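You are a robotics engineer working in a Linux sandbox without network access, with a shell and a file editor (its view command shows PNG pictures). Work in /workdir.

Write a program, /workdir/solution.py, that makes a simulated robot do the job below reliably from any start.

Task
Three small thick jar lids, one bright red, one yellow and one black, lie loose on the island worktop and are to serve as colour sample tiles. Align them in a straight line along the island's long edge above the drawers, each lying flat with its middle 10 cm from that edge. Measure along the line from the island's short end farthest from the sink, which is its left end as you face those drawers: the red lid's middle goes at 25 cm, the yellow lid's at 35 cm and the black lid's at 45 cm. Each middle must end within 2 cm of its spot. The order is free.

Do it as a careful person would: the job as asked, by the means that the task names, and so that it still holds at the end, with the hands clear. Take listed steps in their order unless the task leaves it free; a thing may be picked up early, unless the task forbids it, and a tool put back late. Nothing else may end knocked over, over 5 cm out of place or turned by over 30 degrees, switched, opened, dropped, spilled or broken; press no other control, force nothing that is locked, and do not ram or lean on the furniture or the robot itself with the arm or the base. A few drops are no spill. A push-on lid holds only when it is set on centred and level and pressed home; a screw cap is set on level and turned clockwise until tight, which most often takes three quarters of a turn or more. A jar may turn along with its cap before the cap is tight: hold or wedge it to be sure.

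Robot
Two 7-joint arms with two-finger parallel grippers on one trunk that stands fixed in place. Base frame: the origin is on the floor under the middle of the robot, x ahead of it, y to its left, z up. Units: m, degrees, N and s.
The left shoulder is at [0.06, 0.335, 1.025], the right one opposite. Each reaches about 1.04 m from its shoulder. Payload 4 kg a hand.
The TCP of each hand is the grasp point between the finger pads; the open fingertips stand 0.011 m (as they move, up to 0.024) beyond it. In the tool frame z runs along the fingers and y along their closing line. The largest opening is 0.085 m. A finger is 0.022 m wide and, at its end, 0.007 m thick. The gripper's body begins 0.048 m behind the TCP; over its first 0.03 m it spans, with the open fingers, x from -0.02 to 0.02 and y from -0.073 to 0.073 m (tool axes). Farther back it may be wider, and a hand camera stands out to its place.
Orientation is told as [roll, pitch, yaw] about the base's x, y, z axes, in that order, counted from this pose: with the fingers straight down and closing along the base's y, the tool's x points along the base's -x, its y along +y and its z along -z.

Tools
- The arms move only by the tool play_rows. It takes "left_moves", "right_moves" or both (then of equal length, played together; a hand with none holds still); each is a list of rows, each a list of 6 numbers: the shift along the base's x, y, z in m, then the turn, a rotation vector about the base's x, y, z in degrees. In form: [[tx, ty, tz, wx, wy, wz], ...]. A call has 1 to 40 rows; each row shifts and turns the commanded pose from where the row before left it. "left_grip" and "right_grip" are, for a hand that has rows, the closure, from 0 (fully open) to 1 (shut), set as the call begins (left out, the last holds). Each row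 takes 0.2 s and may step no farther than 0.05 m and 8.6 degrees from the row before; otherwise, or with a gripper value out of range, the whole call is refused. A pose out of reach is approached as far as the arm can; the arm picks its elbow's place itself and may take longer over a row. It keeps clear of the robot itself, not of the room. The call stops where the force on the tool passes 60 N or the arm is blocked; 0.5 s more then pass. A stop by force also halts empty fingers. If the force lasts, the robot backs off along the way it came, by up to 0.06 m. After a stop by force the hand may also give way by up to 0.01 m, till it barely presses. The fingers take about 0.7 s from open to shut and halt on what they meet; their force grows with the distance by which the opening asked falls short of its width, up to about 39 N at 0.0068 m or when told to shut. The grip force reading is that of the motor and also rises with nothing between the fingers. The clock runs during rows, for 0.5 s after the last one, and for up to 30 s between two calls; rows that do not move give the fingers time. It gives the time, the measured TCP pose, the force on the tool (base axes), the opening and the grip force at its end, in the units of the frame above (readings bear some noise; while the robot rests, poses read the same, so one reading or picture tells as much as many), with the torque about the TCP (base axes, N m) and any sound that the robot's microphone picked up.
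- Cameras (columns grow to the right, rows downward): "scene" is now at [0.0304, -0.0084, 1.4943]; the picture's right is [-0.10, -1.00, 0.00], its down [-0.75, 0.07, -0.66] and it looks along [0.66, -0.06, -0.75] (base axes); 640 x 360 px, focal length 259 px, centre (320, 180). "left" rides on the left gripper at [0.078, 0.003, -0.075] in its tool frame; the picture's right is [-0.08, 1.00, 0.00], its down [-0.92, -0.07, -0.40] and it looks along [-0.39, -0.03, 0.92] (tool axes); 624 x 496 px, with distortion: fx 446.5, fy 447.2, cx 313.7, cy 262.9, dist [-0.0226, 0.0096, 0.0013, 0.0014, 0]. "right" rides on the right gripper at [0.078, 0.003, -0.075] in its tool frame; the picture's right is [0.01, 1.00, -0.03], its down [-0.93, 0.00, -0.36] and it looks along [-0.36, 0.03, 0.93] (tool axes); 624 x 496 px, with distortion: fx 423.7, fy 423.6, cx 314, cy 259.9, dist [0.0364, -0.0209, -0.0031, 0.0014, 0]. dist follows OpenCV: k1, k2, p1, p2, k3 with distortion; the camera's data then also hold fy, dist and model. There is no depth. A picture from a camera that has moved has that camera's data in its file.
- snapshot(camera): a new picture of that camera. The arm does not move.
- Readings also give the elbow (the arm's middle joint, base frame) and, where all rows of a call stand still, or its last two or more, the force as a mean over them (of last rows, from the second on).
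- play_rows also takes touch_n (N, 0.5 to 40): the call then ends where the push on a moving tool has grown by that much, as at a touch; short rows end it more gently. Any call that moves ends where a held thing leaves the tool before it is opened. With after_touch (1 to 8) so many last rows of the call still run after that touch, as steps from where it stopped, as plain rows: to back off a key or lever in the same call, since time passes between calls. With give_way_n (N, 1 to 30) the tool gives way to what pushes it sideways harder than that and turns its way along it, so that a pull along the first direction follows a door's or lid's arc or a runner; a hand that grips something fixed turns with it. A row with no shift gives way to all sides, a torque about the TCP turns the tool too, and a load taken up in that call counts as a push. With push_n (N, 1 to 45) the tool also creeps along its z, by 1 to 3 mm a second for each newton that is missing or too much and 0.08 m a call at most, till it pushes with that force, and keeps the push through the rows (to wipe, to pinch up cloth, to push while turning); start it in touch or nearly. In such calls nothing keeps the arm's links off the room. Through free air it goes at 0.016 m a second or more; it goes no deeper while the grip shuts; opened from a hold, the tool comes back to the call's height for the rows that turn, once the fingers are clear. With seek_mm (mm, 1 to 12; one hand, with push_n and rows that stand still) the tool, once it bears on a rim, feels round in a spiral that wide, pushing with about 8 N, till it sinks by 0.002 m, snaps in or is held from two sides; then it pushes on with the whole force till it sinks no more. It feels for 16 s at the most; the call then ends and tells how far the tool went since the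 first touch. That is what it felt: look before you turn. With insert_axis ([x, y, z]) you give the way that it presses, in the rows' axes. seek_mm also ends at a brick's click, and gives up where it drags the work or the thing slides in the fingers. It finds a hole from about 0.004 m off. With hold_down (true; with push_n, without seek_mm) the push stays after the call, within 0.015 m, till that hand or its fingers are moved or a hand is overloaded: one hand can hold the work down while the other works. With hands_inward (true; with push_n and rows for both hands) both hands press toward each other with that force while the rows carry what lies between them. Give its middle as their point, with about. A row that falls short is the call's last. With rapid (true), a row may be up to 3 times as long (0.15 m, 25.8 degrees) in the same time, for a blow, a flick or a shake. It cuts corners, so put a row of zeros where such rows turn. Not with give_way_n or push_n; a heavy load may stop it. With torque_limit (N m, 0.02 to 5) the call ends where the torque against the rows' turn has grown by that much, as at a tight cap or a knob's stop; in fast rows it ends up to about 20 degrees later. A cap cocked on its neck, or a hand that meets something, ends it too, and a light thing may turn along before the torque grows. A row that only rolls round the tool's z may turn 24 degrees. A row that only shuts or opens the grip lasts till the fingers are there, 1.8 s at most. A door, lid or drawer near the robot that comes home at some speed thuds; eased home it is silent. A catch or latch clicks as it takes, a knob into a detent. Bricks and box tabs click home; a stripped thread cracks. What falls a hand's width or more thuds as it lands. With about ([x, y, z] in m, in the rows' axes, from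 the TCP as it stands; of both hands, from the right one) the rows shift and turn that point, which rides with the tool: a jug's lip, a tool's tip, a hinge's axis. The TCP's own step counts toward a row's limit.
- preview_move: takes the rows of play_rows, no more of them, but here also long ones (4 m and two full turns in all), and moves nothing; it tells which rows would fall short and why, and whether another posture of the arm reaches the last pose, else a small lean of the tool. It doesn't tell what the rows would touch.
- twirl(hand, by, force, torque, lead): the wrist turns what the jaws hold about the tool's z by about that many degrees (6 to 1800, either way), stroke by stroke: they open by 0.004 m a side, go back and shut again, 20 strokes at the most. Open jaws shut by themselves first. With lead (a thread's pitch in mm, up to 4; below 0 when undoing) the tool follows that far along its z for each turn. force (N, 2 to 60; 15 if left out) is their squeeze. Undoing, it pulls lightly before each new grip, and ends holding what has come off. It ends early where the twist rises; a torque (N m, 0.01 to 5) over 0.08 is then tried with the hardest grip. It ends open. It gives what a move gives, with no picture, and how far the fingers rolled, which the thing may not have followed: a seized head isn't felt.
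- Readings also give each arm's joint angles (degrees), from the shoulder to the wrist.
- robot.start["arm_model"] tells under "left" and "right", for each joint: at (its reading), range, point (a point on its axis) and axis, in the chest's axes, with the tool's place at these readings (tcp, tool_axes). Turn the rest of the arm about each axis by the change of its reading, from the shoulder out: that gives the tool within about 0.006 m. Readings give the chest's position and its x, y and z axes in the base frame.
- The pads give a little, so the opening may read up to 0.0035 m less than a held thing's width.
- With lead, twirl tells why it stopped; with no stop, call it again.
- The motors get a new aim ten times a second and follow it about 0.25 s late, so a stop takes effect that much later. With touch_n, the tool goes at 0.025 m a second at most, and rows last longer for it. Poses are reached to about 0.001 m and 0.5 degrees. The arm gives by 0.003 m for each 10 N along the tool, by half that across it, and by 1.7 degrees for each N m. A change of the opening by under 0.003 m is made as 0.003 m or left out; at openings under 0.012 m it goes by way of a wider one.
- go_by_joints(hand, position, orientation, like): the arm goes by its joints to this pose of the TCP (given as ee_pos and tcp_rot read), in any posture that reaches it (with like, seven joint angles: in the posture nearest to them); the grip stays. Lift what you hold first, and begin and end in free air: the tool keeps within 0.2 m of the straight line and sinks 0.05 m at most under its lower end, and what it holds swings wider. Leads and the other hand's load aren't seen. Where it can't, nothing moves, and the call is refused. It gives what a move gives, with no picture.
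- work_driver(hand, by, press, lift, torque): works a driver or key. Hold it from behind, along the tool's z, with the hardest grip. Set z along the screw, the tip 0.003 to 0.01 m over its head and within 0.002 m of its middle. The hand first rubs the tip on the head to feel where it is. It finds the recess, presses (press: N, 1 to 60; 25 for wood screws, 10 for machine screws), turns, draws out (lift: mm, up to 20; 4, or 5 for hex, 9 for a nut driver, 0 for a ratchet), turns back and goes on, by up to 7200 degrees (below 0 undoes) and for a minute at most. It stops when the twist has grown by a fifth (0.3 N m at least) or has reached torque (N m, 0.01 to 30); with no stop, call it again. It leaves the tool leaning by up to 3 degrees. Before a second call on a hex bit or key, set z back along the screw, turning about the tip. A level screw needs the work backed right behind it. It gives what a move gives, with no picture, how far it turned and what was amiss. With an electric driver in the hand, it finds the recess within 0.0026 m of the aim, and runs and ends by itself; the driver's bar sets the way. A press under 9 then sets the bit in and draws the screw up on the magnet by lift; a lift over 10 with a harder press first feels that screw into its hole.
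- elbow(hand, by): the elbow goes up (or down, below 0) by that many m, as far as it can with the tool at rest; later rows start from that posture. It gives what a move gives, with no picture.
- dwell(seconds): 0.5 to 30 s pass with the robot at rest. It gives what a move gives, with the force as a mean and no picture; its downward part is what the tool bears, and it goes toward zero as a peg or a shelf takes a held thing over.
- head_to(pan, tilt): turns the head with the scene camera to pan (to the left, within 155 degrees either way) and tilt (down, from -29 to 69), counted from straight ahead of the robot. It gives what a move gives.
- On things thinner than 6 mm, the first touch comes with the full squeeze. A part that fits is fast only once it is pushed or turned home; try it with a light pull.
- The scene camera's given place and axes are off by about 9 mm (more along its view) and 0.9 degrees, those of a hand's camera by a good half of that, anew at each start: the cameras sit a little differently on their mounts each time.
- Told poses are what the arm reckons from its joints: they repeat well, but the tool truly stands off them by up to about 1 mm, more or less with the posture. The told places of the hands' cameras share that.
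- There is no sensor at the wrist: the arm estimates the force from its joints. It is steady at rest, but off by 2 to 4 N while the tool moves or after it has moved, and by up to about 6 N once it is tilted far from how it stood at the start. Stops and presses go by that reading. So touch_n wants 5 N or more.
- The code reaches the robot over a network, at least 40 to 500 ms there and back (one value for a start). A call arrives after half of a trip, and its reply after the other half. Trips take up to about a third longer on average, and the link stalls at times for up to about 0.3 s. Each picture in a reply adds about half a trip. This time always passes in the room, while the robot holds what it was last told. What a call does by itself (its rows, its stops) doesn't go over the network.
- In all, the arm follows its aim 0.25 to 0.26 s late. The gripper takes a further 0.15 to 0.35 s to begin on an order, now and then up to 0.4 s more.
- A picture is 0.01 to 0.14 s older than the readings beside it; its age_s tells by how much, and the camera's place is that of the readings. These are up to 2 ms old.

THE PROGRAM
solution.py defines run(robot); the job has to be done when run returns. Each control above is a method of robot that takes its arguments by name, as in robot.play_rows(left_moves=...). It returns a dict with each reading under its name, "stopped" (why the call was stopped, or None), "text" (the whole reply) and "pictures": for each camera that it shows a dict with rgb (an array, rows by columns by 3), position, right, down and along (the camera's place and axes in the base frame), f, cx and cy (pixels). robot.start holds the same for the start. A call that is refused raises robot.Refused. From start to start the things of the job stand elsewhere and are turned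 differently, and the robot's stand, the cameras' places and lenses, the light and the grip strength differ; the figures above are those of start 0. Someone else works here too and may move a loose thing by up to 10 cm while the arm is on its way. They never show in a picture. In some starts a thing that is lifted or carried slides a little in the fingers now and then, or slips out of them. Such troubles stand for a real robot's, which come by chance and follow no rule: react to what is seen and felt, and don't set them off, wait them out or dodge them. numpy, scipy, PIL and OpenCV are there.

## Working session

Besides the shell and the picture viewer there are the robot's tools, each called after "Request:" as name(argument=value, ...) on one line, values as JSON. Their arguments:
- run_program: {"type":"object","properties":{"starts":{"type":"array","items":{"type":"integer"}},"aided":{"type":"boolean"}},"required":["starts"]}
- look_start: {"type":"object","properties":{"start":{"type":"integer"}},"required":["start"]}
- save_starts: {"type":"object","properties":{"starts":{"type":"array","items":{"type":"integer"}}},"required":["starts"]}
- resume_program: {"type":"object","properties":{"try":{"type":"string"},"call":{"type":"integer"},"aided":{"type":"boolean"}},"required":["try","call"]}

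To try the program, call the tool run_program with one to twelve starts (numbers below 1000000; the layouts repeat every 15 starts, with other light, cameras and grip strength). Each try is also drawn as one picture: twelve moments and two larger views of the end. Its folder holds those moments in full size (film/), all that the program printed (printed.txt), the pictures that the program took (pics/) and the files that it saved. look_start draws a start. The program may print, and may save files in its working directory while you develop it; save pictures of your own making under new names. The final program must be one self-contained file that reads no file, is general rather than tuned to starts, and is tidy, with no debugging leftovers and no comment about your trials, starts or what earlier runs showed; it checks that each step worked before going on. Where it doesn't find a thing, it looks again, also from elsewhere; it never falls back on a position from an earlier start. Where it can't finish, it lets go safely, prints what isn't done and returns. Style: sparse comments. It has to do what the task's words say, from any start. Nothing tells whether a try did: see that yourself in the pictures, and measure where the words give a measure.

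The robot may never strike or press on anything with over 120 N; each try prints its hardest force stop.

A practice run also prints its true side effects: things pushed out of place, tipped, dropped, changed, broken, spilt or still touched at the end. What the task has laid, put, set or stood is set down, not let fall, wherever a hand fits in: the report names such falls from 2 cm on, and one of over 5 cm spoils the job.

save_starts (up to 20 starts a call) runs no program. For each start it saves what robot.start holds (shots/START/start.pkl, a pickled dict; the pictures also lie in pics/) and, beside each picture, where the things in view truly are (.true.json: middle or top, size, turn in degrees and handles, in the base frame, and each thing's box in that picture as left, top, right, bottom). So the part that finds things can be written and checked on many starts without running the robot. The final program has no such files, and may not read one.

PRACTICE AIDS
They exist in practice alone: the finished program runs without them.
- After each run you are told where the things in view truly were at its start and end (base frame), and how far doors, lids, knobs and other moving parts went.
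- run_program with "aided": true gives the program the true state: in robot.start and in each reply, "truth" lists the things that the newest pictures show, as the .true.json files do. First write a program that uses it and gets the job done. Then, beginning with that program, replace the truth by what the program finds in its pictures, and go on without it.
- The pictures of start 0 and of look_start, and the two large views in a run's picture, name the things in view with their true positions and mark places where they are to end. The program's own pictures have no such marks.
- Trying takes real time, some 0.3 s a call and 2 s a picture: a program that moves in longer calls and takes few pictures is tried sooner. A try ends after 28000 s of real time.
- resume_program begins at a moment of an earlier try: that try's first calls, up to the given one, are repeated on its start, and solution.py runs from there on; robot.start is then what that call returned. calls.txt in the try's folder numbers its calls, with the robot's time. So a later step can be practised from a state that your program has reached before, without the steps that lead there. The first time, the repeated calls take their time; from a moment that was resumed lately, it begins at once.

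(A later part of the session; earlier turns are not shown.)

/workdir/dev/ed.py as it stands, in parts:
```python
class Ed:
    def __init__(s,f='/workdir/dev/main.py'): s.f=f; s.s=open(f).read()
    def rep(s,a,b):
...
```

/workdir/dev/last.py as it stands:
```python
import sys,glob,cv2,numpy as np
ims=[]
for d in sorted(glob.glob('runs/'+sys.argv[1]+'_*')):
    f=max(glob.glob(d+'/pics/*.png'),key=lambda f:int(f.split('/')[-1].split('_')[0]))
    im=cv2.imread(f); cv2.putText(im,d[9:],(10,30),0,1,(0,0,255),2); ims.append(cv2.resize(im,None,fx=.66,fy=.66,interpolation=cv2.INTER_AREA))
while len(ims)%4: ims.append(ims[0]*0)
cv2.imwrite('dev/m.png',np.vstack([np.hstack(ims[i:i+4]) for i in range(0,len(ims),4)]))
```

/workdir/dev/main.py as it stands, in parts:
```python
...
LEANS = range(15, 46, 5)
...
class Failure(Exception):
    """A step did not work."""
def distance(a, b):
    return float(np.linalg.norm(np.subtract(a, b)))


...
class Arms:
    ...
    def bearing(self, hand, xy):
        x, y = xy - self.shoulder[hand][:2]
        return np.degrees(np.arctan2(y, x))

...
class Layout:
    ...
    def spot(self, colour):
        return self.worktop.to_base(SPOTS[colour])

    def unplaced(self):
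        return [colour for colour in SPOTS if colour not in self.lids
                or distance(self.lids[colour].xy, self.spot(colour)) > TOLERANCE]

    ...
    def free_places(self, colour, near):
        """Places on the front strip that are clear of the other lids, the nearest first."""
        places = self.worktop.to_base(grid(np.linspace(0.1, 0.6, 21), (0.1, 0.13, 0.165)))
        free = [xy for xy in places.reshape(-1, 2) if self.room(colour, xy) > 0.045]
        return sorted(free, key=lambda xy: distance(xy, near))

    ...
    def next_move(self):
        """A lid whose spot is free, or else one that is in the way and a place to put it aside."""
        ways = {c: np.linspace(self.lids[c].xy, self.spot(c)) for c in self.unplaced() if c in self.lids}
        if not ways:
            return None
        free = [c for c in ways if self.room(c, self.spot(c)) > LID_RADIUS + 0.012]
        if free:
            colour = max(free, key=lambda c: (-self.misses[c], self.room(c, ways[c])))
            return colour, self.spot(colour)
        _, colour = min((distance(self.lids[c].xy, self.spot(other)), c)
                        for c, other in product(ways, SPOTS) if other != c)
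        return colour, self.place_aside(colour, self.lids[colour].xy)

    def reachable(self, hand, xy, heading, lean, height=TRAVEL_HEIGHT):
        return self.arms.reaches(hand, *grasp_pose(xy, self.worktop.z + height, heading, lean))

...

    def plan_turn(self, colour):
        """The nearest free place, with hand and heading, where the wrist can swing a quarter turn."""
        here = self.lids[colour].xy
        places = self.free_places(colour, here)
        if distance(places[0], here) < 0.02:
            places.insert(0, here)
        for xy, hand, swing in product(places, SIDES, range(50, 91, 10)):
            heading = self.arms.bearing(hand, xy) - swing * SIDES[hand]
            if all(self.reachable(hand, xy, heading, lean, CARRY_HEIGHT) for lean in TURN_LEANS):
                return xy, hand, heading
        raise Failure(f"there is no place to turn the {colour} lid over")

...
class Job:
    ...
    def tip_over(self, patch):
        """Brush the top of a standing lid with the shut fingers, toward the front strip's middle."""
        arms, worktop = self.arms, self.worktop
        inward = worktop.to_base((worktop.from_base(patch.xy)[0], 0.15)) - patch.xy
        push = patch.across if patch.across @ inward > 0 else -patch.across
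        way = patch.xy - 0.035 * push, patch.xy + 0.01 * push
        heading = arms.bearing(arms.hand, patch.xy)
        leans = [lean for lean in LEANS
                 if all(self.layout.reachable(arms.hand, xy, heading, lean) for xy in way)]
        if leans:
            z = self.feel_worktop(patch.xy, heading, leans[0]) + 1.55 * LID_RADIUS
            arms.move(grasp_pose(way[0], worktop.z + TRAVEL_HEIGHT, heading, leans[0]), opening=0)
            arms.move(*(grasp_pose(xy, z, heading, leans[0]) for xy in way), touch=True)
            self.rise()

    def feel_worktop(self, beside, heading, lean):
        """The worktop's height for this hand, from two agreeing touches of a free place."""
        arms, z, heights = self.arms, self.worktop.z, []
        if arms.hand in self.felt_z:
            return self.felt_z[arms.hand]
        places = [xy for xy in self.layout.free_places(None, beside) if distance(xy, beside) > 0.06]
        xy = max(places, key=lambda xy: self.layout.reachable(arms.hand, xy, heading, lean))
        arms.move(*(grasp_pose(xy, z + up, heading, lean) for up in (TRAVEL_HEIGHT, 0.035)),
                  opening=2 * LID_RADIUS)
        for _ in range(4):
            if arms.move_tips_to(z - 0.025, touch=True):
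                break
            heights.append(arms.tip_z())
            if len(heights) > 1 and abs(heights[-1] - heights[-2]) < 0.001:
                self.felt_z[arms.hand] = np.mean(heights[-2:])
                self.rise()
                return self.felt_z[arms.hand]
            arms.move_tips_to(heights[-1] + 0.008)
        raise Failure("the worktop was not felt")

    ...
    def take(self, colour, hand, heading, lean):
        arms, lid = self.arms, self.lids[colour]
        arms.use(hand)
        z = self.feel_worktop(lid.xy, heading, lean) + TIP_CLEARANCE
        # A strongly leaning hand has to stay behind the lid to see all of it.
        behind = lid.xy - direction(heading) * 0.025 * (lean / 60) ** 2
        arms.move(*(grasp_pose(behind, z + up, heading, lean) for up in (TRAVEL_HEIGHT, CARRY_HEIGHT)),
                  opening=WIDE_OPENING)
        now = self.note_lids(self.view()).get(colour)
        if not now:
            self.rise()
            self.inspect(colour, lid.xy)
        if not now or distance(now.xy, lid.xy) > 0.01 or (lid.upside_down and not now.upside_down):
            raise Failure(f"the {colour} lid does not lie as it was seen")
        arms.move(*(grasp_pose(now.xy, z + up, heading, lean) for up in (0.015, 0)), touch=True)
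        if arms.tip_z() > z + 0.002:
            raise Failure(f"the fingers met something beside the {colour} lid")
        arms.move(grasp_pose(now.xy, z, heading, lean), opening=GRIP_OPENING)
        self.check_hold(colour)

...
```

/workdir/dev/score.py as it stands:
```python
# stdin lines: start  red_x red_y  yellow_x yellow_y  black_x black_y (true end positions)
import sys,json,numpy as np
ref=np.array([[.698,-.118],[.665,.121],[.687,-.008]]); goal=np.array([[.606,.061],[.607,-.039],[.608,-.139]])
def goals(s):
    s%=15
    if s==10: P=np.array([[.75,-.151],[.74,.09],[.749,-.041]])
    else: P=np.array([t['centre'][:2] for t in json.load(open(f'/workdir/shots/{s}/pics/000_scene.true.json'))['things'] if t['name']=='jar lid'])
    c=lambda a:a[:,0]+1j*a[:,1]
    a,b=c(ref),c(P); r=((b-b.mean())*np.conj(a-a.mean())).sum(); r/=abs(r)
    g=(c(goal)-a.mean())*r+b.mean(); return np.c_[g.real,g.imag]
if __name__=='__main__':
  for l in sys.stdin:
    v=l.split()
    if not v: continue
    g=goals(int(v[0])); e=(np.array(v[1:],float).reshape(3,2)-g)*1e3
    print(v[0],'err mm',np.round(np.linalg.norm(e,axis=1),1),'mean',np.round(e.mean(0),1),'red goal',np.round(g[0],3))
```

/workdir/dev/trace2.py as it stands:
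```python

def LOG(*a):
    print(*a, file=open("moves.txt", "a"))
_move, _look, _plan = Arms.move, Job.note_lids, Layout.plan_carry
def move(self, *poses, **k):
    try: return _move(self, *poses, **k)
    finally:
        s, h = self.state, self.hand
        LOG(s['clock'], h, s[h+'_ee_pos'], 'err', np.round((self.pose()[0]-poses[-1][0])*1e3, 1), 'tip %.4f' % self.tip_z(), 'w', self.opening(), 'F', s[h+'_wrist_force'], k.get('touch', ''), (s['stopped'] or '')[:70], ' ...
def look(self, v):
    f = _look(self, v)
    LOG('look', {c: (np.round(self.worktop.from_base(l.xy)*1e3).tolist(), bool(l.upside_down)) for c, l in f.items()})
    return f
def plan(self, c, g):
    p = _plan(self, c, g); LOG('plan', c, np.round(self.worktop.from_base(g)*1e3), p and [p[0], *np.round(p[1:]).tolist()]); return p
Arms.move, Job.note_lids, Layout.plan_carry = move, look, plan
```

```bash
cd /workdir && sed -n 8,30p runs/014_start11/moves.txt | cut -c1-230; sed -n 25,45p runs/014_start11/calls.txt | cut -c1-300
```

```text
45.8 right [0.6337, 0.0292, 1.1681] err [-0.3 -0.6  0.4] tip 1.1417 w 0.085 F [-1.9, -1.2, -1.6]   J [43.0, 36.7, 15.8, 38.1, 0.7, 82.0, -22.8]
look {'black': ([317.0, 181.0], False), 'yellow': ([187.0, 162.0], False), 'red': ([427.0, 191.0], False)}
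plan black [275. 100.] ['right', 25.0, 30.0, 36.0]
49.4 right [0.7003, 0.0286, 0.9584] err [-0.3  0.5  0.1] tip 0.9320 w 0.03 F [0.2, 0.0, -1.6]   J [30.8, 45.4, 4.4, 59.7, -5.3, 50.1, 3.9]
52.2 right [0.7005, 0.0288, 0.9214] err [ 0.2  0.2 23.1] tip 0.8950 w 0.03 F [0.0, -2.0, 1.1] True stopped in row 2 (right hand): the force on the tool changed by as muc J [30.8, 47.1, 4.1, 63.1, -5.3, 44.9, 4.1]
53.7 right [0.7003, 0.0285, 0.9289] err [-0.2 -0.3 -0.5] tip 0.9025 w 0.03 F [-0.7, -1.5, -1.8]   J [30.7, 46.7, 4.1, 62.6, -5.3, 45.9, 4.0]
55.3 right [0.7007, 0.029, 0.9214] err [ 0.4  0.5 23.1] tip 0.8950 w 0.03 F [-0.3, -1.6, 0.5] True stopped in row 1 (right hand): the force on the tool changed by as muc J [30.7, 47.2, 4.0, 63.1, -5.2, 45.0, 4.0]
57.6 right [0.7003, 0.0285, 1.0031] err [-0.4 -0.5 -0.2] tip 0.9767 w 0.03 F [-0.7, -1.1, -2.6]   J [30.6, 43.9, 4.2, 54.2, -4.6, 57.1, 3.2]
59.6 right [0.7462, 0.0622, 0.9496] err [ 0.5  0.5 -0. ] tip 0.9232 w 0.0562 F [-0.8, -2.1, -1.3]   J [30.9, 55.5, 4.4, 40.6, -4.5, 59.1, 2.6]
look {'black': ([317.0, 181.0], False)}
62.5 right [0.75, 0.0632, 0.9247] err [ 0.1 -0.5  0.1] tip 0.8983 w 0.0562 F [0.0, -0.5, -0.9] True  J [30.7, 56.9, 4.2, 42.1, -4.8, 56.1, 2.6]
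65.1 right [0.7501, 0.0633, 0.9251] err [ 0.2 -0.4  0.5] tip 0.8987 w 0.03 F [-0.1, -0.3, -1.1]   J [30.7, 56.9, 4.2, 42.1, -4.8, 56.2, 2.6]
66.9 right [0.7496, 0.0632, 0.9494] err [-0.5 -0.1 -0.2] tip 0.9230 w 0.03 F [-0.6, -0.8, -0.6]   J [30.7, 56.2, 4.2, 39.1, -4.7, 59.8, 2.3]
69.5 right [0.6667, 0.1008, 0.9495] err [-0.2 -0.2 -0.1] tip 0.9231 w 0.03 F [-0.2, -1.8, -0.9]   J [36.8, 47.3, 3.3, 57.5, -3.0, 50.3, 1.8]
71.7 right [0.667, 0.1017, 0.9251] err [0.1 0.7 1. ] tip 0.8987 w 0.03 F [-2.4, -0.9, 1.1] True  J [36.1, 48.4, 2.4, 59.8, -3.4, 46.7, 2.8]
73.7 right [0.6669, 0.1016, 0.9252] err [-0.1 -0.1  0.1] tip 0.8988 w 0.0566 F [-0.9, -1.2, -0.9]   J [36.1, 48.4, 2.4, 59.8, -3.4, 46.7, 2.8]
76.0 right [0.6671, 0.1017, 1.0036] err [0.2 0.1 0.3] tip 0.9772 w 0.0566 F [-1.7, -1.4, -3.0]   J [36.1, 45.7, 2.6, 50.7, -3.0, 58.6, 2.2]
look {'yellow': ([188.0, 161.0], False), 'black': ([274.0, 100.0], False)}
84.3 left [0.7149, 0.1468, 1.0163] err [-26.4  25.1  62.9] tip 0.9942 w 0.03 F [0.4, 1.7, 0.4]   J [-6.1, 76.7, -15.1, 3.0, -44.4, 111.1, 87.3]
88.6 left [0.6605, 0.0538, 1.1736] err [ 0.8  1.1 -0.5] tip 1.1472 w 0.085 F [-0.7, 0.5, -1.1]   J [42.9, 34.2, 35.0, 44.6, -14.7, 79.9, -10.5]
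=== solve
91.3 left [0.6597, 0.0526, 1.1743] err [ 0.  -0.1  0.2] tip 1.1479 w 0.085 F [0.4, -0.1, -1.4]   J [43.1, 34.3, 35.1, 44.3, -14.6, 80.2, -11.2]
look {'yellow': ([189.0, 161.0], False), 'black': ([275.0, 100.0], False), 'red': ([427.0, 191.0], False)}
25 59.6 s play_rows
26 59.9 s snapshot
27 62.5 s play_rows
28 65.1 s play_rows
29 66.9 s play_rows
30 69.5 s play_rows
31 71.7 s play_rows
32 73.7 s play_rows
33 76.0 s play_rows
34 76.3 s snapshot
35 79.9 s go_by_joints
36 84.3 s play_rows
37 88.6 s play_rows
38 89.0 s snapshot
39 91.3 s play_rows
40 91.7 s snapshot
41 94.8 s play_rows
42 97.7 s play_rows
43 99.2 s play_rows
44 100.9 s play_rows
45 103.2 s play_rows
```

```bash
cd /workdir && python - <<'EOF'
p='dev/main.py'; s=open(p).read()
def rep(a,b):
    global s
    assert s.count(a)==1,(a,s.count(a)); s=s.replace(a,b)
rep('''    def plan_turn(self, colour):
''','''    def plan_touch(self, hand, beside):
        """A free place near that point, with a heading and lean at which the hand reaches it."""
        for xy, lean in product(self.free_places(None, beside), LEANS):
            heading = self.arms.bearing(hand, xy)
            if distance(xy, beside) > 0.06 and self.reachable(hand, xy, heading, lean):
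                return xy, heading, lean
        raise Failure(f"the {hand} hand reaches no free place on the worktop")

    def plan_turn(self, colour):
''')
rep('def feel_worktop(self, beside, heading, lean):','def feel_worktop(self, beside):')
rep('''        places = [xy for xy in self.layout.free_places(None, beside) if distance(xy, beside) > 0.06]
        xy = max(places, key=lambda xy: self.layout.reachable(arms.hand, xy, heading, lean))
''','''        xy, heading, lean = self.layout.plan_touch(arms.hand, beside)
''')
rep('self.feel_worktop(patch.xy, heading, leans[0])','self.feel_worktop(patch.xy)')
rep('self.feel_worktop(lid.xy, heading, lean)','self.feel_worktop(lid.xy)')
rep('''        ways = {c: np.linspace(self.lids[c].xy, self.spot(c)) for c in self.unplaced() if c in self.lids}
''','''        ways = {c: np.linspace(self.lids[c].xy, self.spot(c))
                for c in self.unplaced() if c in self.lids}
''')
open(p,'w').write(s)
EOF
awk 'length>104' dev/main.py; cat dev/main.py dev/trace2.py dev/stage_rim2.py > solution.py && python -c "import solution"
```

```text
(no output)
```

Request:
run_program(starts=[11,10,3,6], aided=true)

```text
start 11: the program ran to its end; ended at 533 s after 217 calls; force stops 0; side effects: none; picture: runs/015_start11/film.png
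truly, at the start (base frame, m): jar lid middle [0.77, -0.043, 0.9], turned -87.0 degrees; jar lid middle [0.727, 0.195, 0.9], turned -87.0 degrees; jar lid middle [0.754, 0.066, 0.9], turned -87.0 degrees
truly, at the end (base frame, m): jar lid middle [0.669, 0.127, 0.9], turned -77.0 degrees; jar lid middle [0.674, 0.029, 0.9], turned -103.0 degrees; jar lid middle [0.68, -0.07, 0.9], turned -134.0 degrees; trout print middle [0.942, 0.196, 0.895], its own corners [[0.785, 0.275, 0.895], [0.826, 0.063, 0.895], [1.1, 0.117, 0.895], [1.058, 0.329, 0.895]], 100% lying open; top tool cabinet drawer middle [0.811, 0.069, 0.766], slid to 0.0 (shut 0.0, open 0.475)
truly, parts that move: top tool cabinet drawer slides from 0 (shut) to 475 (open) mm: 0 at the start, 0 to 0 on the way, 0 at the end; second tool cabinet drawer slides from 0 (shut) to 475 (open) mm: 0 at the start, 0 to 0 on the way, 0 at the end; third tool cabinet drawer slides from 0 (shut) to 475 (open) mm: 0 at the start, 0 to 0 on the way, 0 at the end
staged [(427, 191, 0), (187, 161, 0), (274, 99, 90)]
   end [(250, 99, 0), (349, 102, 0), (449, 100, 0)]
staged [(251, 93, 90), (349, 102, 0), (449, 100, 0)]
   end [(252, 99, 0), (349, 102, 0), (449, 100, 0)]
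staged [(252, 99, 0), (174, 102, 90), (449, 100, 0)]
Looking again: the yellow lid does not lie as it was seen
   end [(252, 99, 0), (350, 99, 0), (449, 100, 0)]

start 10: the program ran to its end; ended at 570 s after 248 calls; force stops 0; side effects: none; picture: runs/015_start10/film.png
truly, at the start (base frame, m): jar lid middle [0.75, -0.151, 0.913], turned -95.0 degrees; jar lid middle [0.749, -0.041, 0.913], turned -95.0 degrees
truly, at the end (base frame, m): jar lid middle [0.673, 0.034, 0.913], turned 4.0 degrees; jar lid middle [0.665, -0.066, 0.913], turned -124.0 degrees; jar lid middle [0.656, -0.165, 0.913], turned -32.0 degrees; trout print middle [0.953, 0.063, 0.907], its own corners [[0.808, 0.163, 0.907], [0.82, -0.053, 0.907], [1.099, -0.037, 0.908], [1.086, 0.179, 0.908]], 100% lying open; top tool cabinet drawer middle [0.806, -0.045, 0.778], slid to 0.0 (shut 0.0, open 0.475)
truly, parts that move: top tool cabinet drawer slides from 0 (shut) to 475 (open) mm: 0 at the start, 0 to 0 on the way, 0 at the end; second tool cabinet drawer slides from 0 (shut) to 475 (open) mm: 0 at the start, 0 to 0 on the way, 0 at the end; third tool cabinet drawer slides from 0 (shut) to 475 (open) mm: 0 at the start, 0 to 0 on the way, 0 at the end
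staged [(427, 191, 0), (188, 162, 0), (373, 101, 90)]
Looking again: stopped in row 4 (right hand): the held thing left the tool; the commanded pose is now the measured one
   end [(251, 100, 0), (350, 100, 0), (449, 99, 0)]
staged [(148, 88, 0), (350, 100, 0), (449, 99, 0)]
   end [(249, 100, 0), (350, 100, 0), (449, 99, 0)]
staged [(249, 100, 0), (369, 102, 90), (449, 99, 0)]
Looking again: the yellow lid is not in the fingers
   end [(249, 100, 0), (349, 100, 0), (449, 99, 0)]

start 3: the program ran to its end; ended at 527 s after 220 calls; force stops 0; side effects: none; picture: runs/015_start3/film.png
truly, at the start (base frame, m): jar lid middle [0.779, -0.083, 0.896], turned -84.0 degrees; jar lid middle [0.725, 0.153, 0.896], turned -84.0 degrees; jar lid middle [0.758, 0.025, 0.896], turned -84.0 degrees
truly, at the end (base frame, m): jar lid middle [0.668, 0.088, 0.896], turned -71.0 degrees; jar lid middle [0.68, -0.013, 0.896], turned 127.0 degrees; jar lid middle [0.69, -0.111, 0.896], turned -54.0 degrees; trout print middle [0.94, 0.164, 0.89], its own corners [[0.779, 0.236, 0.89], [0.83, 0.026, 0.89], [1.101, 0.092, 0.891], [1.05, 0.302, 0.891]], 100% lying open; top tool cabinet drawer middle [0.815, 0.031, 0.761], slid to 0.0 (shut 0.0, open 0.475)
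truly, parts that move: top tool cabinet drawer slides from 0 (shut) to 475 (open) mm: 0 at the start, 0 to 0 on the way, 0 at the end; second tool cabinet drawer slides from 0 (shut) to 475 (open) mm: 0 at the start, 0 to 0 on the way, 0 at the end; third tool cabinet drawer slides from 0 (shut) to 475 (open) mm: 0 at the start, 0 to 0 on the way, 0 at the end
staged [(430, 192, 0), (190, 162, 0), (252, 94, 90)]
   end [(250, 100, 0), (350, 100, 0), (449, 100, 0)]
staged [(252, 97, 90), (350, 100, 0), (449, 100, 0)]
Looking again: stopped in row 5 (left hand): the held thing left the tool; the commanded pose is now the measured one
   end [(249, 98, 0), (350, 100, 0), (449, 100, 0)]
staged [(249, 98, 0), (167, 94, 90), (449, 100, 0)]
   end [(249, 98, 0), (351, 100, 0), (449, 100, 0)]

start 6: the program ran to its end; ended at 401 s after 183 calls; force stops 0; side effects: none; picture: runs/015_start6/film.png
truly, at the start (base frame, m): jar lid middle [0.738, -0.203, 0.905], turned -95.0 degrees; jar lid middle [0.728, 0.039, 0.905], turned -95.0 degrees; jar lid middle [0.737, -0.092, 0.905], turned -95.0 degrees
truly, at the end (base frame, m): jar lid middle [0.662, -0.018, 0.905], turned -70.0 degrees; jar lid middle [0.653, -0.117, 0.905], turned -58.0 degrees; jar lid middle [0.644, -0.219, 0.905], turned -109.0 degrees; trout print middle [0.942, 0.011, 0.9], its own corners [[0.797, 0.111, 0.9], [0.808, -0.105, 0.9], [1.087, -0.09, 0.9], [1.075, 0.126, 0.9]], 100% lying open; top tool cabinet drawer middle [0.795, -0.097, 0.771], slid to 0.0 (shut 0.0, open 0.475)
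truly, parts that move: top tool cabinet drawer slides from 0 (shut) to 475 (open) mm: 0 at the start, 0 to 0 on the way, 0 at the end; second tool cabinet drawer slides from 0 (shut) to 475 (open) mm: 0 at the start, 0 to 0 on the way, 0 at the end; third tool cabinet drawer slides from 0 (shut) to 475 (open) mm: 0 at the start, 0 to 0 on the way, 0 at the end
staging stopped in row 11 (right hand): the held thing left the tool; the commanded pose is now the measured one
staged [(429, 191, 0), (189, 161, 0), (342, 107, 0)]
   end [(252, 100, 0), (351, 99, 0), (453, 99, 0)]
staging stopped in row 5 (right hand): the held thing left the tool; the commanded pose is now the measured one
staged [(252, 114, 0), (351, 99, 0), (453, 99, 0)]
   end [(251, 100, 0), (351, 99, 0), (453, 99, 0)]
staged [(251, 100, 0), (348, 91, 90), (453, 99, 0)]
   end [(251, 100, 0), (350, 99, 0), (453, 99, 0)]
```

```bash
cd /workdir && cp dev/main.py solution.py && python -c "import solution" && grep -n "open(\|LOG\|truth" solution.py; python -m pyflakes solution.py 2>/dev/null; wc -l solution.py
```

```text
836 solution.py
```

Request:
run_program(starts=[212,213,214,215,216,217,218,219,220,221,222,223])

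```text
start 212: the program ran to its end; ended at 102 s after 56 calls; force stops 0; side effects: none; picture: runs/016_start212/film.png
truly, at the start (base frame, m): jar lid middle [0.699, -0.165, 0.902], turned -96.0 degrees; jar lid middle [0.695, 0.077, 0.902], turned -96.0 degrees; jar lid middle [0.701, -0.055, 0.902], turned -96.0 degrees
truly, at the end (base frame, m): jar lid middle [0.628, 0.023, 0.902], turned -79.0 degrees; jar lid middle [0.617, -0.076, 0.902], turned -104.0 degrees; jar lid middle [0.606, -0.176, 0.902], turned -104.0 degrees; trout print middle [0.908, 0.043, 0.897], its own corners [[0.765, 0.147, 0.897], [0.772, -0.069, 0.897], [1.051, -0.06, 0.897], [1.044, 0.155, 0.897]], 100% lying open; top tool cabinet drawer middle [0.758, -0.061, 0.768], slid to 0.0 (shut 0.0, open 0.475)
truly, parts that move: top tool cabinet drawer slides from 0 (shut) to 475 (open) mm: 0 at the start, 0 to 0 on the way, 0 at the end; second tool cabinet drawer slides from 0 (shut) to 475 (open) mm: 0 at the start, 0 to 0 on the way, 0 at the end; third tool cabinet drawer slides from 0 (shut) to 475 (open) mm: 0 at the start, 0 to 0 on the way, 0 at the end
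Done: all three lids lie on their spots.

start 213: the program ran to its end; ended at 219 s after 104 calls; force stops 0; side effects: none; picture: runs/016_start213/film.png
truly, at the start (base frame, m): jar lid middle [0.779, -0.083, 0.896], turned -84.0 degrees; jar lid middle [0.725, 0.153, 0.896], turned -84.0 degrees; jar lid middle [0.758, 0.025, 0.896], turned -84.0 degrees
truly, at the end (base frame, m): jar lid middle [0.671, 0.084, 0.896], turned -69.0 degrees; jar lid middle [0.678, -0.02, 0.896], turned -96.0 degrees; jar lid middle [0.69, -0.115, 0.896], turned -110.0 degrees; trout print middle [0.94, 0.164, 0.89], its own corners [[0.779, 0.236, 0.89], [0.83, 0.026, 0.89], [1.101, 0.092, 0.891], [1.05, 0.302, 0.891]], 100% lying open; top tool cabinet drawer middle [0.815, 0.031, 0.761], slid to 0.0 (shut 0.0, open 0.475)
truly, parts that move: top tool cabinet drawer slides from 0 (shut) to 475 (open) mm: 0 at the start, 0 to 0 on the way, 0 at the end; second tool cabinet drawer slides from 0 (shut) to 475 (open) mm: 0 at the start, 0 to 0 on the way, 0 at the end; third tool cabinet drawer slides from 0 (shut) to 475 (open) mm: 0 at the start, 0 to 0 on the way, 0 at the end
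Looking again: stopped in row 6 (right hand): the held thing left the tool; the commanded pose is now the measured one
Looking again: stopped in row 13 (right hand): the held thing left the tool; the commanded pose is now the measured one
Done: all three lids lie on their spots.

start 214: the program ran to its end; ended at 113 s after 56 calls; force stops 0; side effects: none; picture: runs/016_start214/film.png
truly, at the start (base frame, m): jar lid middle [0.677, -0.193, 0.908], turned -94.0 degrees; jar lid middle [0.663, 0.048, 0.908], turned -94.0 degrees; jar lid middle [0.675, -0.083, 0.908], turned -94.0 degrees
truly, at the end (base frame, m): jar lid middle [0.597, -0.006, 0.908], turned -72.0 degrees; jar lid middle [0.593, -0.105, 0.908], turned -104.0 degrees; jar lid middle [0.586, -0.204, 0.908], turned -102.0 degrees; trout print middle [0.877, 0.024, 0.902], its own corners [[0.73, 0.122, 0.902], [0.746, -0.094, 0.902], [1.024, -0.074, 0.903], [1.008, 0.142, 0.903]], 100% lying open; top tool cabinet drawer middle [0.732, -0.087, 0.773], slid to 0.0 (shut 0.0, open 0.475)
truly, parts that move: top tool cabinet drawer slides from 0 (shut) to 475 (open) mm: 0 at the start, 0 to 0 on the way, 0 at the end; second tool cabinet drawer slides from 0 (shut) to 475 (open) mm: 0 at the start, 0 to 0 on the way, 0 at the end; third tool cabinet drawer slides from 0 (shut) to 475 (open) mm: 0 at the start, 0 to 0 on the way, 0 at the end
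Done: all three lids lie on their spots.

start 215: the program ran to its end; ended at 107 s after 56 calls; force stops 0; side effects: none; picture: runs/016_start215/film.png
truly, at the start (base frame, m): jar lid middle [0.707, -0.22, 0.897], turned -95.0 degrees; jar lid middle [0.697, 0.022, 0.897], turned -95.0 degrees; jar lid middle [0.706, -0.109, 0.897], turned -95.0 degrees
truly, at the end (base frame, m): jar lid middle [0.636, -0.034, 0.897], turned -77.0 degrees; jar lid middle [0.632, -0.134, 0.897], turned -105.0 degrees; jar lid middle [0.626, -0.233, 0.897], turned -104.0 degrees; trout print middle [0.91, -0.005, 0.892], its own corners [[0.765, 0.094, 0.892], [0.778, -0.121, 0.892], [1.056, -0.105, 0.892], [1.043, 0.111, 0.893]], 100% lying open; top tool cabinet drawer middle [0.764, -0.114, 0.763], slid to 0.0 (shut 0.0, open 0.475)
truly, parts that move: top tool cabinet drawer slides from 0 (shut) to 475 (open) mm: 0 at the start, 0 to 0 on the way, 0 at the end; second tool cabinet drawer slides from 0 (shut) to 475 (open) mm: 0 at the start, 0 to 0 on the way, 0 at the end; third tool cabinet drawer slides from 0 (shut) to 475 (open) mm: 0 at the start, 0 to 0 on the way, 0 at the end
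Done: all three lids lie on their spots.

start 216: the program ran to its end; ended at 205 s after 97 calls; force stops 0; side effects: none; picture: runs/016_start216/film.png
truly, at the start (base frame, m): jar lid middle [0.738, -0.203, 0.905], turned -95.0 degrees; jar lid middle [0.728, 0.039, 0.905], turned -95.0 degrees; jar lid middle [0.737, -0.092, 0.905], turned -95.0 degrees
truly, at the end (base frame, m): jar lid middle [0.662, -0.018, 0.905], turned 11.0 degrees; jar lid middle [0.654, -0.118, 0.905], turned -104.0 degrees; jar lid middle [0.645, -0.217, 0.905], turned -104.0 degrees; trout print middle [0.942, 0.011, 0.9], its own corners [[0.797, 0.111, 0.9], [0.808, -0.105, 0.9], [1.087, -0.09, 0.9], [1.075, 0.126, 0.9]], 100% lying open; top tool cabinet drawer middle [0.795, -0.097, 0.771], slid to 0.0 (shut 0.0, open 0.475)
truly, parts that move: top tool cabinet drawer slides from 0 (shut) to 475 (open) mm: 0 at the start, 0 to 0 on the way, 0 at the end; second tool cabinet drawer slides from 0 (shut) to 475 (open) mm: 0 at the start, 0 to 0 on the way, 0 at the end; third tool cabinet drawer slides from 0 (shut) to 475 (open) mm: 0 at the start, 0 to 0 on the way, 0 at the end
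Looking again: stopped in row 6 (right hand): the held thing left the tool; the commanded pose is now the measured one
Done: all three lids lie on their spots.

start 217: the program ran to its end; ended at 110 s after 56 calls; force stops 0; side effects: none; picture: runs/016_start217/film.png
truly, at the start (base frame, m): jar lid middle [0.7, -0.143, 0.912], turned -91.0 degrees; jar lid middle [0.673, 0.097, 0.912], turned -91.0 degrees; jar lid middle [0.691, -0.033, 0.912], turned -91.0 degrees
truly, at the end (base frame, m): jar lid middle [0.611, 0.035, 0.912], turned -73.0 degrees; jar lid middle [0.611, -0.064, 0.912], turned -99.0 degrees; jar lid middle [0.61, -0.164, 0.912], turned -99.0 degrees; trout print middle [0.888, 0.085, 0.907], its own corners [[0.735, 0.174, 0.907], [0.763, -0.04, 0.907], [1.04, -0.004, 0.907], [1.012, 0.21, 0.907]], 100% lying open; top tool cabinet drawer middle [0.749, -0.034, 0.778], slid to 0.0 (shut 0.0, open 0.475)
truly, parts that move: top tool cabinet drawer slides from 0 (shut) to 475 (open) mm: 0 at the start, 0 to 0 on the way, 0 at the end; second tool cabinet drawer slides from 0 (shut) to 475 (open) mm: 0 at the start, 0 to 0 on the way, 0 at the end; third tool cabinet drawer slides from 0 (shut) to 475 (open) mm: 0 at the start, 0 to 0 on the way, 0 at the end
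Done: all three lids lie on their spots.

start 218: the program ran to its end; ended at 122 s after 62 calls; force stops 0; side effects: none; picture: runs/016_start218/film.png
truly, at the start (base frame, m): jar lid middle [0.703, -0.029, 0.898], turned -84.0 degrees; jar lid middle [0.647, 0.206, 0.898], turned -84.0 degrees; jar lid middle [0.681, 0.079, 0.898], turned -84.0 degrees
truly, at the end (base frame, m): jar lid middle [0.595, 0.14, 0.898], turned -76.0 degrees; jar lid middle [0.604, 0.038, 0.898], turned -100.0 degrees; jar lid middle [0.614, -0.061, 0.898], turned -92.0 degrees; trout print middle [0.862, 0.219, 0.893], its own corners [[0.701, 0.29, 0.893], [0.753, 0.081, 0.893], [1.024, 0.148, 0.893], [0.971, 0.358, 0.893]], 100% lying open; top tool cabinet drawer middle [0.738, 0.085, 0.764], slid to 0.0 (shut 0.0, open 0.475)
truly, parts that move: top tool cabinet drawer slides from 0 (shut) to 475 (open) mm: 0 at the start, 0 to 0 on the way, 0 at the end; second tool cabinet drawer slides from 0 (shut) to 475 (open) mm: 0 at the start, 0 to 0 on the way, 0 at the end; third tool cabinet drawer slides from 0 (shut) to 475 (open) mm: 0 at the start, 0 to 0 on the way, 0 at the end
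Done: all three lids lie on their spots.

start 219: the program ran to its end; ended at 167 s after 73 calls; force stops 0; side effects: none; picture: runs/016_start219/film.png
truly, at the start (base frame, m): jar lid middle [0.729, -0.168, 0.905], turned -95.0 degrees; jar lid middle [0.72, 0.073, 0.905], turned -95.0 degrees; jar lid middle [0.729, -0.058, 0.905], turned -95.0 degrees
truly, at the end (base frame, m): jar lid middle [0.653, 0.019, 0.905], turned -79.0 degrees; jar lid middle [0.646, -0.083, 0.905], turned -105.0 degrees; jar lid middle [0.638, -0.182, 0.905], turned -102.0 degrees; trout print middle [0.933, 0.045, 0.9], its own corners [[0.788, 0.145, 0.9], [0.8, -0.07, 0.9], [1.078, -0.055, 0.901], [1.067, 0.16, 0.901]], 100% lying open; top tool cabinet drawer middle [0.786, -0.063, 0.771], slid to 0.0 (shut 0.0, open 0.475)
truly, parts that move: top tool cabinet drawer slides from 0 (shut) to 475 (open) mm: 0 at the start, 0 to 0 on the way, 0 at the end; second tool cabinet drawer slides from 0 (shut) to 475 (open) mm: 0 at the start, 0 to 0 on the way, 0 at the end; third tool cabinet drawer slides from 0 (shut) to 475 (open) mm: 0 at the start, 0 to 0 on the way, 0 at the end
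Done: all three lids lie on their spots.

start 220: the program ran to its end; ended at 133 s after 63 calls; force stops 0; side effects: none; picture: runs/016_start220/film.png
truly, at the start (base frame, m): jar lid middle [0.75, -0.151, 0.913], turned -95.0 degrees; jar lid middle [0.74, 0.09, 0.913], turned -95.0 degrees; jar lid middle [0.749, -0.041, 0.913], turned -95.0 degrees
truly, at the end (base frame, m): jar lid middle [0.673, 0.035, 0.913], turned -78.0 degrees; jar lid middle [0.665, -0.064, 0.913], turned -108.0 degrees; jar lid middle [0.656, -0.165, 0.913], turned -102.0 degrees; trout print middle [0.953, 0.063, 0.907], its own corners [[0.808, 0.163, 0.907], [0.82, -0.053, 0.907], [1.099, -0.037, 0.908], [1.086, 0.179, 0.908]], 100% lying open; top tool cabinet drawer middle [0.806, -0.046, 0.778], slid to 0.0 (shut 0.0, open 0.475)
truly, parts that move: top tool cabinet drawer slides from 0 (shut) to 475 (open) mm: 0 at the start, 0 to 0 on the way, 0 at the end; second tool cabinet drawer slides from 0 (shut) to 475 (open) mm: 0 at the start, 0 to 0 on the way, 0 at the end; third tool cabinet drawer slides from 0 (shut) to 475 (open) mm: 0 at the start, 0 to 0 on the way, 0 at the end
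Done: all three lids lie on their spots.

start 221: the program ran to its end; ended at 120 s after 57 calls; force stops 0; side effects: none; picture: runs/016_start221/film.png
truly, at the start (base frame, m): jar lid middle [0.77, -0.043, 0.9], turned -87.0 degrees; jar lid middle [0.727, 0.195, 0.9], turned -87.0 degrees; jar lid middle [0.754, 0.066, 0.9], turned -87.0 degrees
truly, at the end (base frame, m): jar lid middle [0.671, 0.129, 0.9], turned -77.0 degrees; jar lid middle [0.674, 0.029, 0.9], turned -102.0 degrees; jar lid middle [0.681, -0.071, 0.9], turned -99.0 degrees; trout print middle [0.942, 0.196, 0.895], its own corners [[0.785, 0.275, 0.895], [0.826, 0.063, 0.895], [1.1, 0.117, 0.895], [1.058, 0.329, 0.895]], 100% lying open; top tool cabinet drawer middle [0.811, 0.069, 0.766], slid to 0.0 (shut 0.0, open 0.475)
truly, parts that move: top tool cabinet drawer slides from 0 (shut) to 475 (open) mm: 0 at the start, 0 to 0 on the way, 0 at the end; second tool cabinet drawer slides from 0 (shut) to 475 (open) mm: 0 at the start, 0 to 0 on the way, 0 at the end; third tool cabinet drawer slides from 0 (shut) to 475 (open) mm: 0 at the start, 0 to 0 on the way, 0 at the end
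Done: all three lids lie on their spots.

start 222: the program ran to its end; ended at 107 s after 56 calls; force stops 0; side effects: none; picture: runs/016_start222/film.png
truly, at the start (base frame, m): jar lid middle [0.687, -0.125, 0.911], turned -91.0 degrees; jar lid middle [0.662, 0.115, 0.911], turned -91.0 degrees; jar lid middle [0.679, -0.015, 0.911], turned -91.0 degrees
truly, at the end (base frame, m): jar lid middle [0.6, 0.056, 0.911], turned -74.0 degrees; jar lid middle [0.599, -0.044, 0.911], turned -100.0 degrees; jar lid middle [0.594, -0.144, 0.911], turned -99.0 degrees; trout print middle [0.877, 0.1, 0.906], its own corners [[0.726, 0.191, 0.906], [0.751, -0.023, 0.906], [1.028, 0.009, 0.906], [1.003, 0.224, 0.906]], 100% lying open; top tool cabinet drawer middle [0.737, -0.017, 0.777], slid to 0.0 (shut 0.0, open 0.475)
truly, parts that move: top tool cabinet drawer slides from 0 (shut) to 475 (open) mm: 0 at the start, 0 to 0 on the way, 0 at the end; second tool cabinet drawer slides from 0 (shut) to 475 (open) mm: 0 at the start, 0 to 0 on the way, 0 at the end; third tool cabinet drawer slides from 0 (shut) to 475 (open) mm: 0 at the start, 0 to 0 on the way, 0 at the end
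Done: all three lids lie on their spots.

start 223: the program ran to its end; ended at 149 s after 63 calls; force stops 0; side effects: none; picture: runs/016_start223/film.png
truly, at the start (base frame, m): jar lid middle [0.74, -0.122, 0.906], turned -89.0 degrees; jar lid middle [0.704, 0.118, 0.906], turned -89.0 degrees; jar lid middle [0.727, -0.012, 0.906], turned -89.0 degrees
truly, at the end (base frame, m): jar lid middle [0.645, 0.053, 0.906], turned -73.0 degrees; jar lid middle [0.648, -0.046, 0.906], turned -103.0 degrees; jar lid middle [0.651, -0.146, 0.906], turned -97.0 degrees; trout print middle [0.92, 0.112, 0.901], its own corners [[0.764, 0.196, 0.901], [0.799, -0.017, 0.9], [1.075, 0.028, 0.901], [1.04, 0.241, 0.901]], 100% lying open; top tool cabinet drawer middle [0.785, -0.011, 0.771], slid to 0.0 (shut 0.0, open 0.475)
truly, parts that move: top tool cabinet drawer slides from 0 (shut) to 475 (open) mm: 0 at the start, 0 to 0 on the way, 0 at the end; second tool cabinet drawer slides from 0 (shut) to 475 (open) mm: 0 at the start, 0 to 0 on the way, 0 at the end; third tool cabinet drawer slides from 0 (shut) to 475 (open) mm: 0 at the start, 0 to 0 on the way, 0 at the end
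Done: all three lids lie on their spots.
```

```bash
cd /workdir && python dev/score.py <<'EOF'
212 .628 .023 .617 -.076 .606 -.176
213 .671 .084 .678 -.02 .69 -.115
214 .597 -.006 .593 -.105 .586 -.204
215 .636 -.034 .632 -.134 .626 -.233
216 .662 -.018 .654 -.118 .645 -.217
217 .611 .035 .611 -.064 .61 -.164
218 .595 .14 .604 .038 .614 -.061
219 .653 .019 .646 -.083 .638 -.182
220 .673 .035 .665 -.064 .656 -.165
221 .671 .129 .674 .029 .681 -.071
222 .6 .056 .599 -.044 .594 -.144
223 .645 .053 .648 -.046 .651 -.146
EOF
python dev/last.py 016; diff solution.py dev/main.py && echo same
```

```text
212 err mm [1.4 1.2 1.5] mean [-1.1 -0.8] red goal [0.629 0.024]
213 err mm [3.4 8.4 3.4] mean [-1.6 -4.8] red goal [0.671 0.087]
214 err mm [2.6 1.5 2.3] mean [-0.6  1.5] red goal [ 0.6   -0.007]
215 err mm [ 3.9  8.4 10.9] mean [ 7.6 -1.5] red goal [ 0.632 -0.033]
216 err mm [2.8 2.9 2.5] mean [-1.1 -2.5] red goal [ 0.663 -0.016]
217 err mm [3.5 2.3 2.4] mean [-0.1 -2.6] red goal [0.612 0.038]
218 err mm [1.  2.9 2.7] mean [-0.3 -1.8] red goal [0.594 0.14 ]
219 err mm [2.3 2.5 2. ] mean [-0.7 -1.5] red goal [0.655 0.019]
220 err mm [2.5 1.8 2.7] mean [-2.1 -0.8] red goal [0.675 0.036]
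221 err mm [3.1 3.6 3.3] mean [-0.3 -3.2] red goal [0.67  0.132]
222 err mm [1.2 1.1 2.3] mean [-0.8 -0.9] red goal [0.601 0.057]
223 err mm [3.1 2.1 2.3] mean [ 0.2 -2.4] red goal [0.646 0.056]
same
```

View /workdir/dev/m.png

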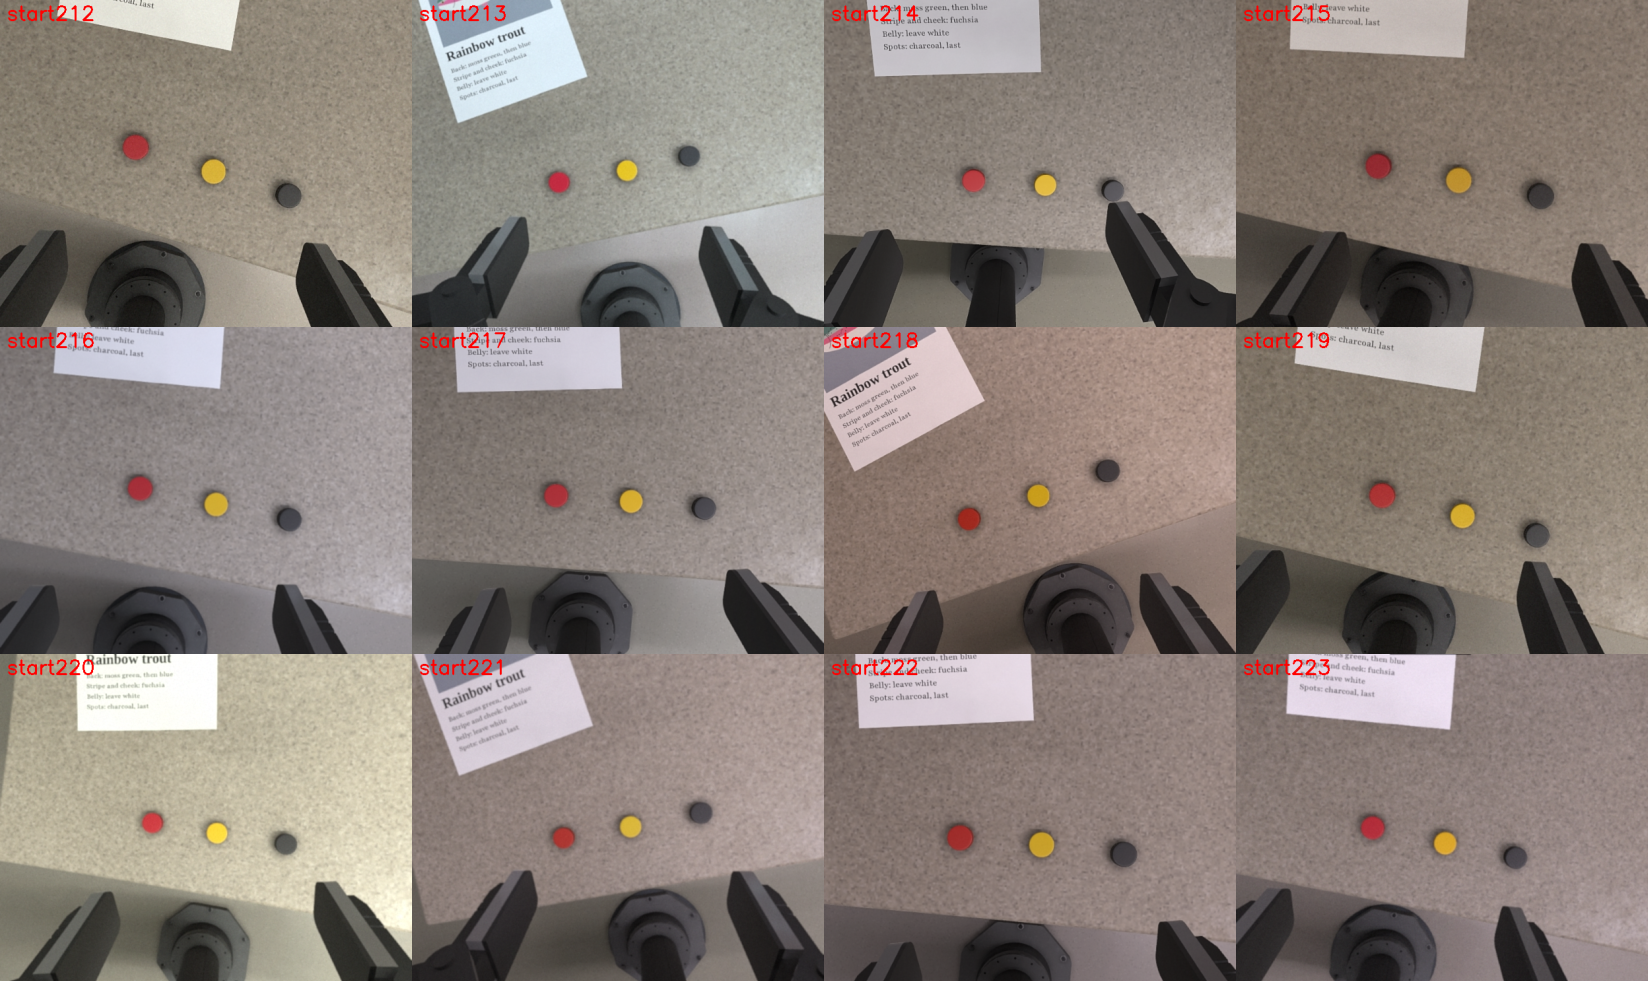

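View /workdir/runs/016_start213/film.png

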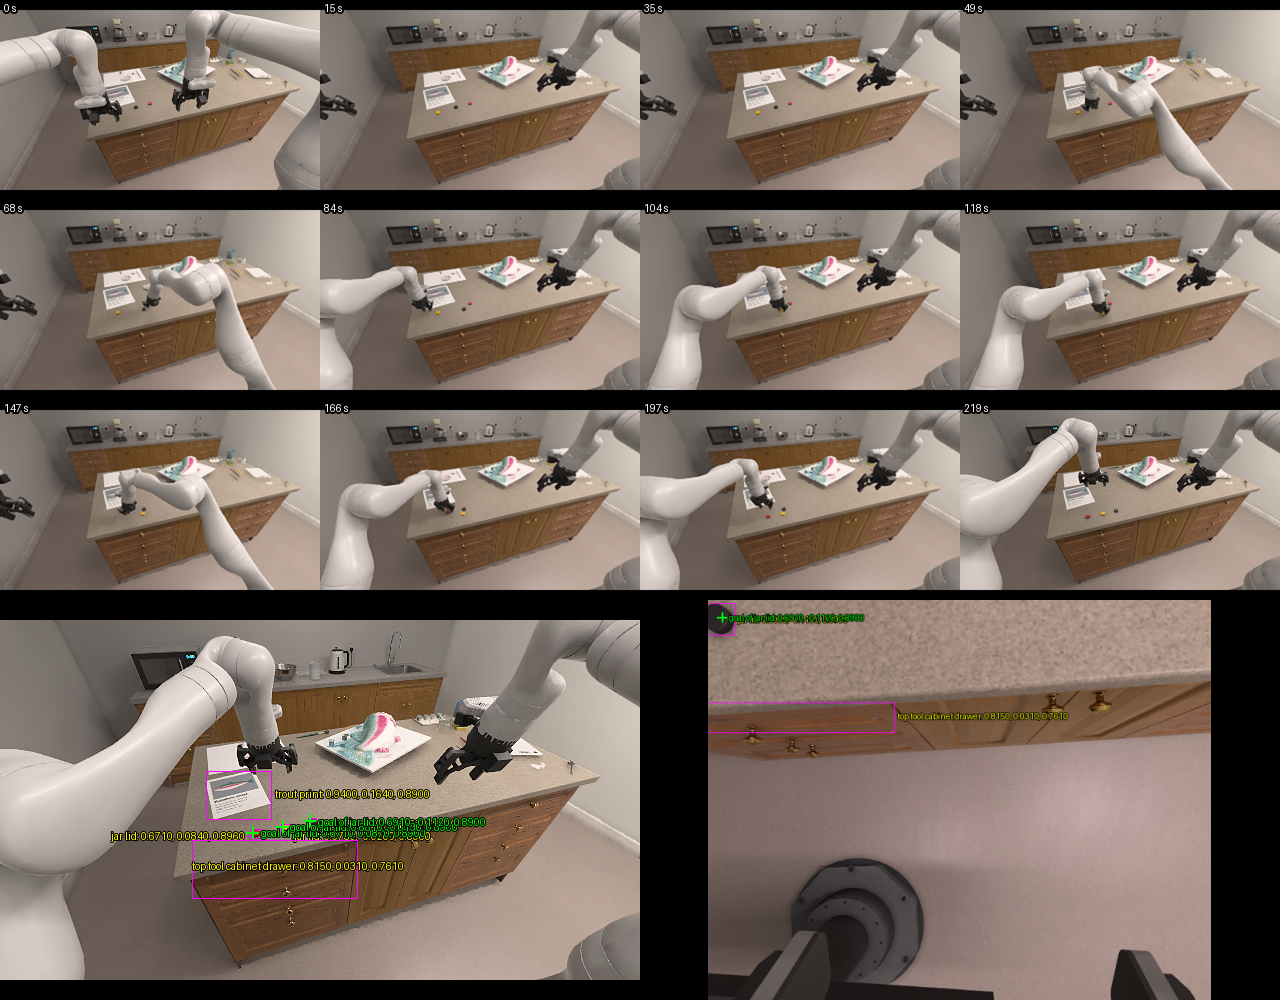

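```bash
cd /workdir && cat dev/load.py; ls runs/016_start215/pics | head -40; cat runs/016_start215/pics/$(ls runs/016_start215/pics | grep json | sed -n 4p); cat dev/t12.py | head -40
```

```text
import glob,json,os,pickle,sys,numpy as np,cv2
sys.path.insert(0,'dev')
import main
from main import *
def views(d):
    out=[]
    for f in sorted(glob.glob(d+'/pics/*.png'),key=lambda f:int(os.path.basename(f).split('_')[0])):
        n=os.path.basename(f)[:-4]
        if n.startswith('000') or 'scene' in n: continue
        p=json.load(open(f[:-4]+'.json')); p['rgb']=cv2.imread(f)[:,:,::-1]
        v=View(n.split('_')[1],p,np.zeros(6)); v.name=f; out.append(v)
    return out
def load(d,n=7):
    V=views(d); W=Worktop(); c='dev/cache_'+os.path.basename(d)+'.pkl'
    if not os.path.exists(c):
        for v in V[:n]: W.add(v)
        W.calibrate(); assert W.find_corner()
        pickle.dump((W.mounts,W.z,W.corner,W.turn),open(c,'wb'))
    W.mounts,W.z,W.corner,W.turn=pickle.load(open(c,'rb'))
    for v in V: v.error=W.mounts[v.camera]
    return V,W
000_left.json
000_left.png
000_right.json
000_right.png
000_scene.json
000_scene.png
006_left.json
006_left.png
009_left.json
009_left.png
011_left.json
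011_left.png
014_left.json
014_left.png
016_left.json
016_left.png
020_right.json
020_right.png
023_right.json
023_right.png
025_right.json
025_right.png
034_right.json
034_right.png
045_right.json
045_right.png
047_right.json
047_right.png
058_right.json
058_right.png
060_right.json
060_right.png
070_right.json
070_right.png
073_right.json
073_right.png
{"position": [0.6185, 0.1842, 1.3035], "right": [0.6221, -0.7829, 0.0097], "down": [-0.7707, -0.6102, 0.1833], "along": [-0.1376, -0.1215, -0.983], "f": 399.6, "cx": 330.7, "cy": 248.8, "fy": 400.3, "dist": [0.003, -0.0069, -0.0014, 0.0001, 0], "model": "radial", "age_s": 0.026}import sys,time; sys.path.insert(0,'dev')
from load import *
V,W=load(sys.argv[1])
for v in V[int(sys.argv[2]):int(sys.argv[3])]:
    t=time.time(); r={c:find_patch(v,W,c) for c in SPOTS}
    print(v.name[-13:],round(time.time()-t,2),{c:p and (np.round(W.from_base(p.xy)*1e3).tolist(),round(p.width*1e3),round(p.across)) for c,p in r.items()})
```

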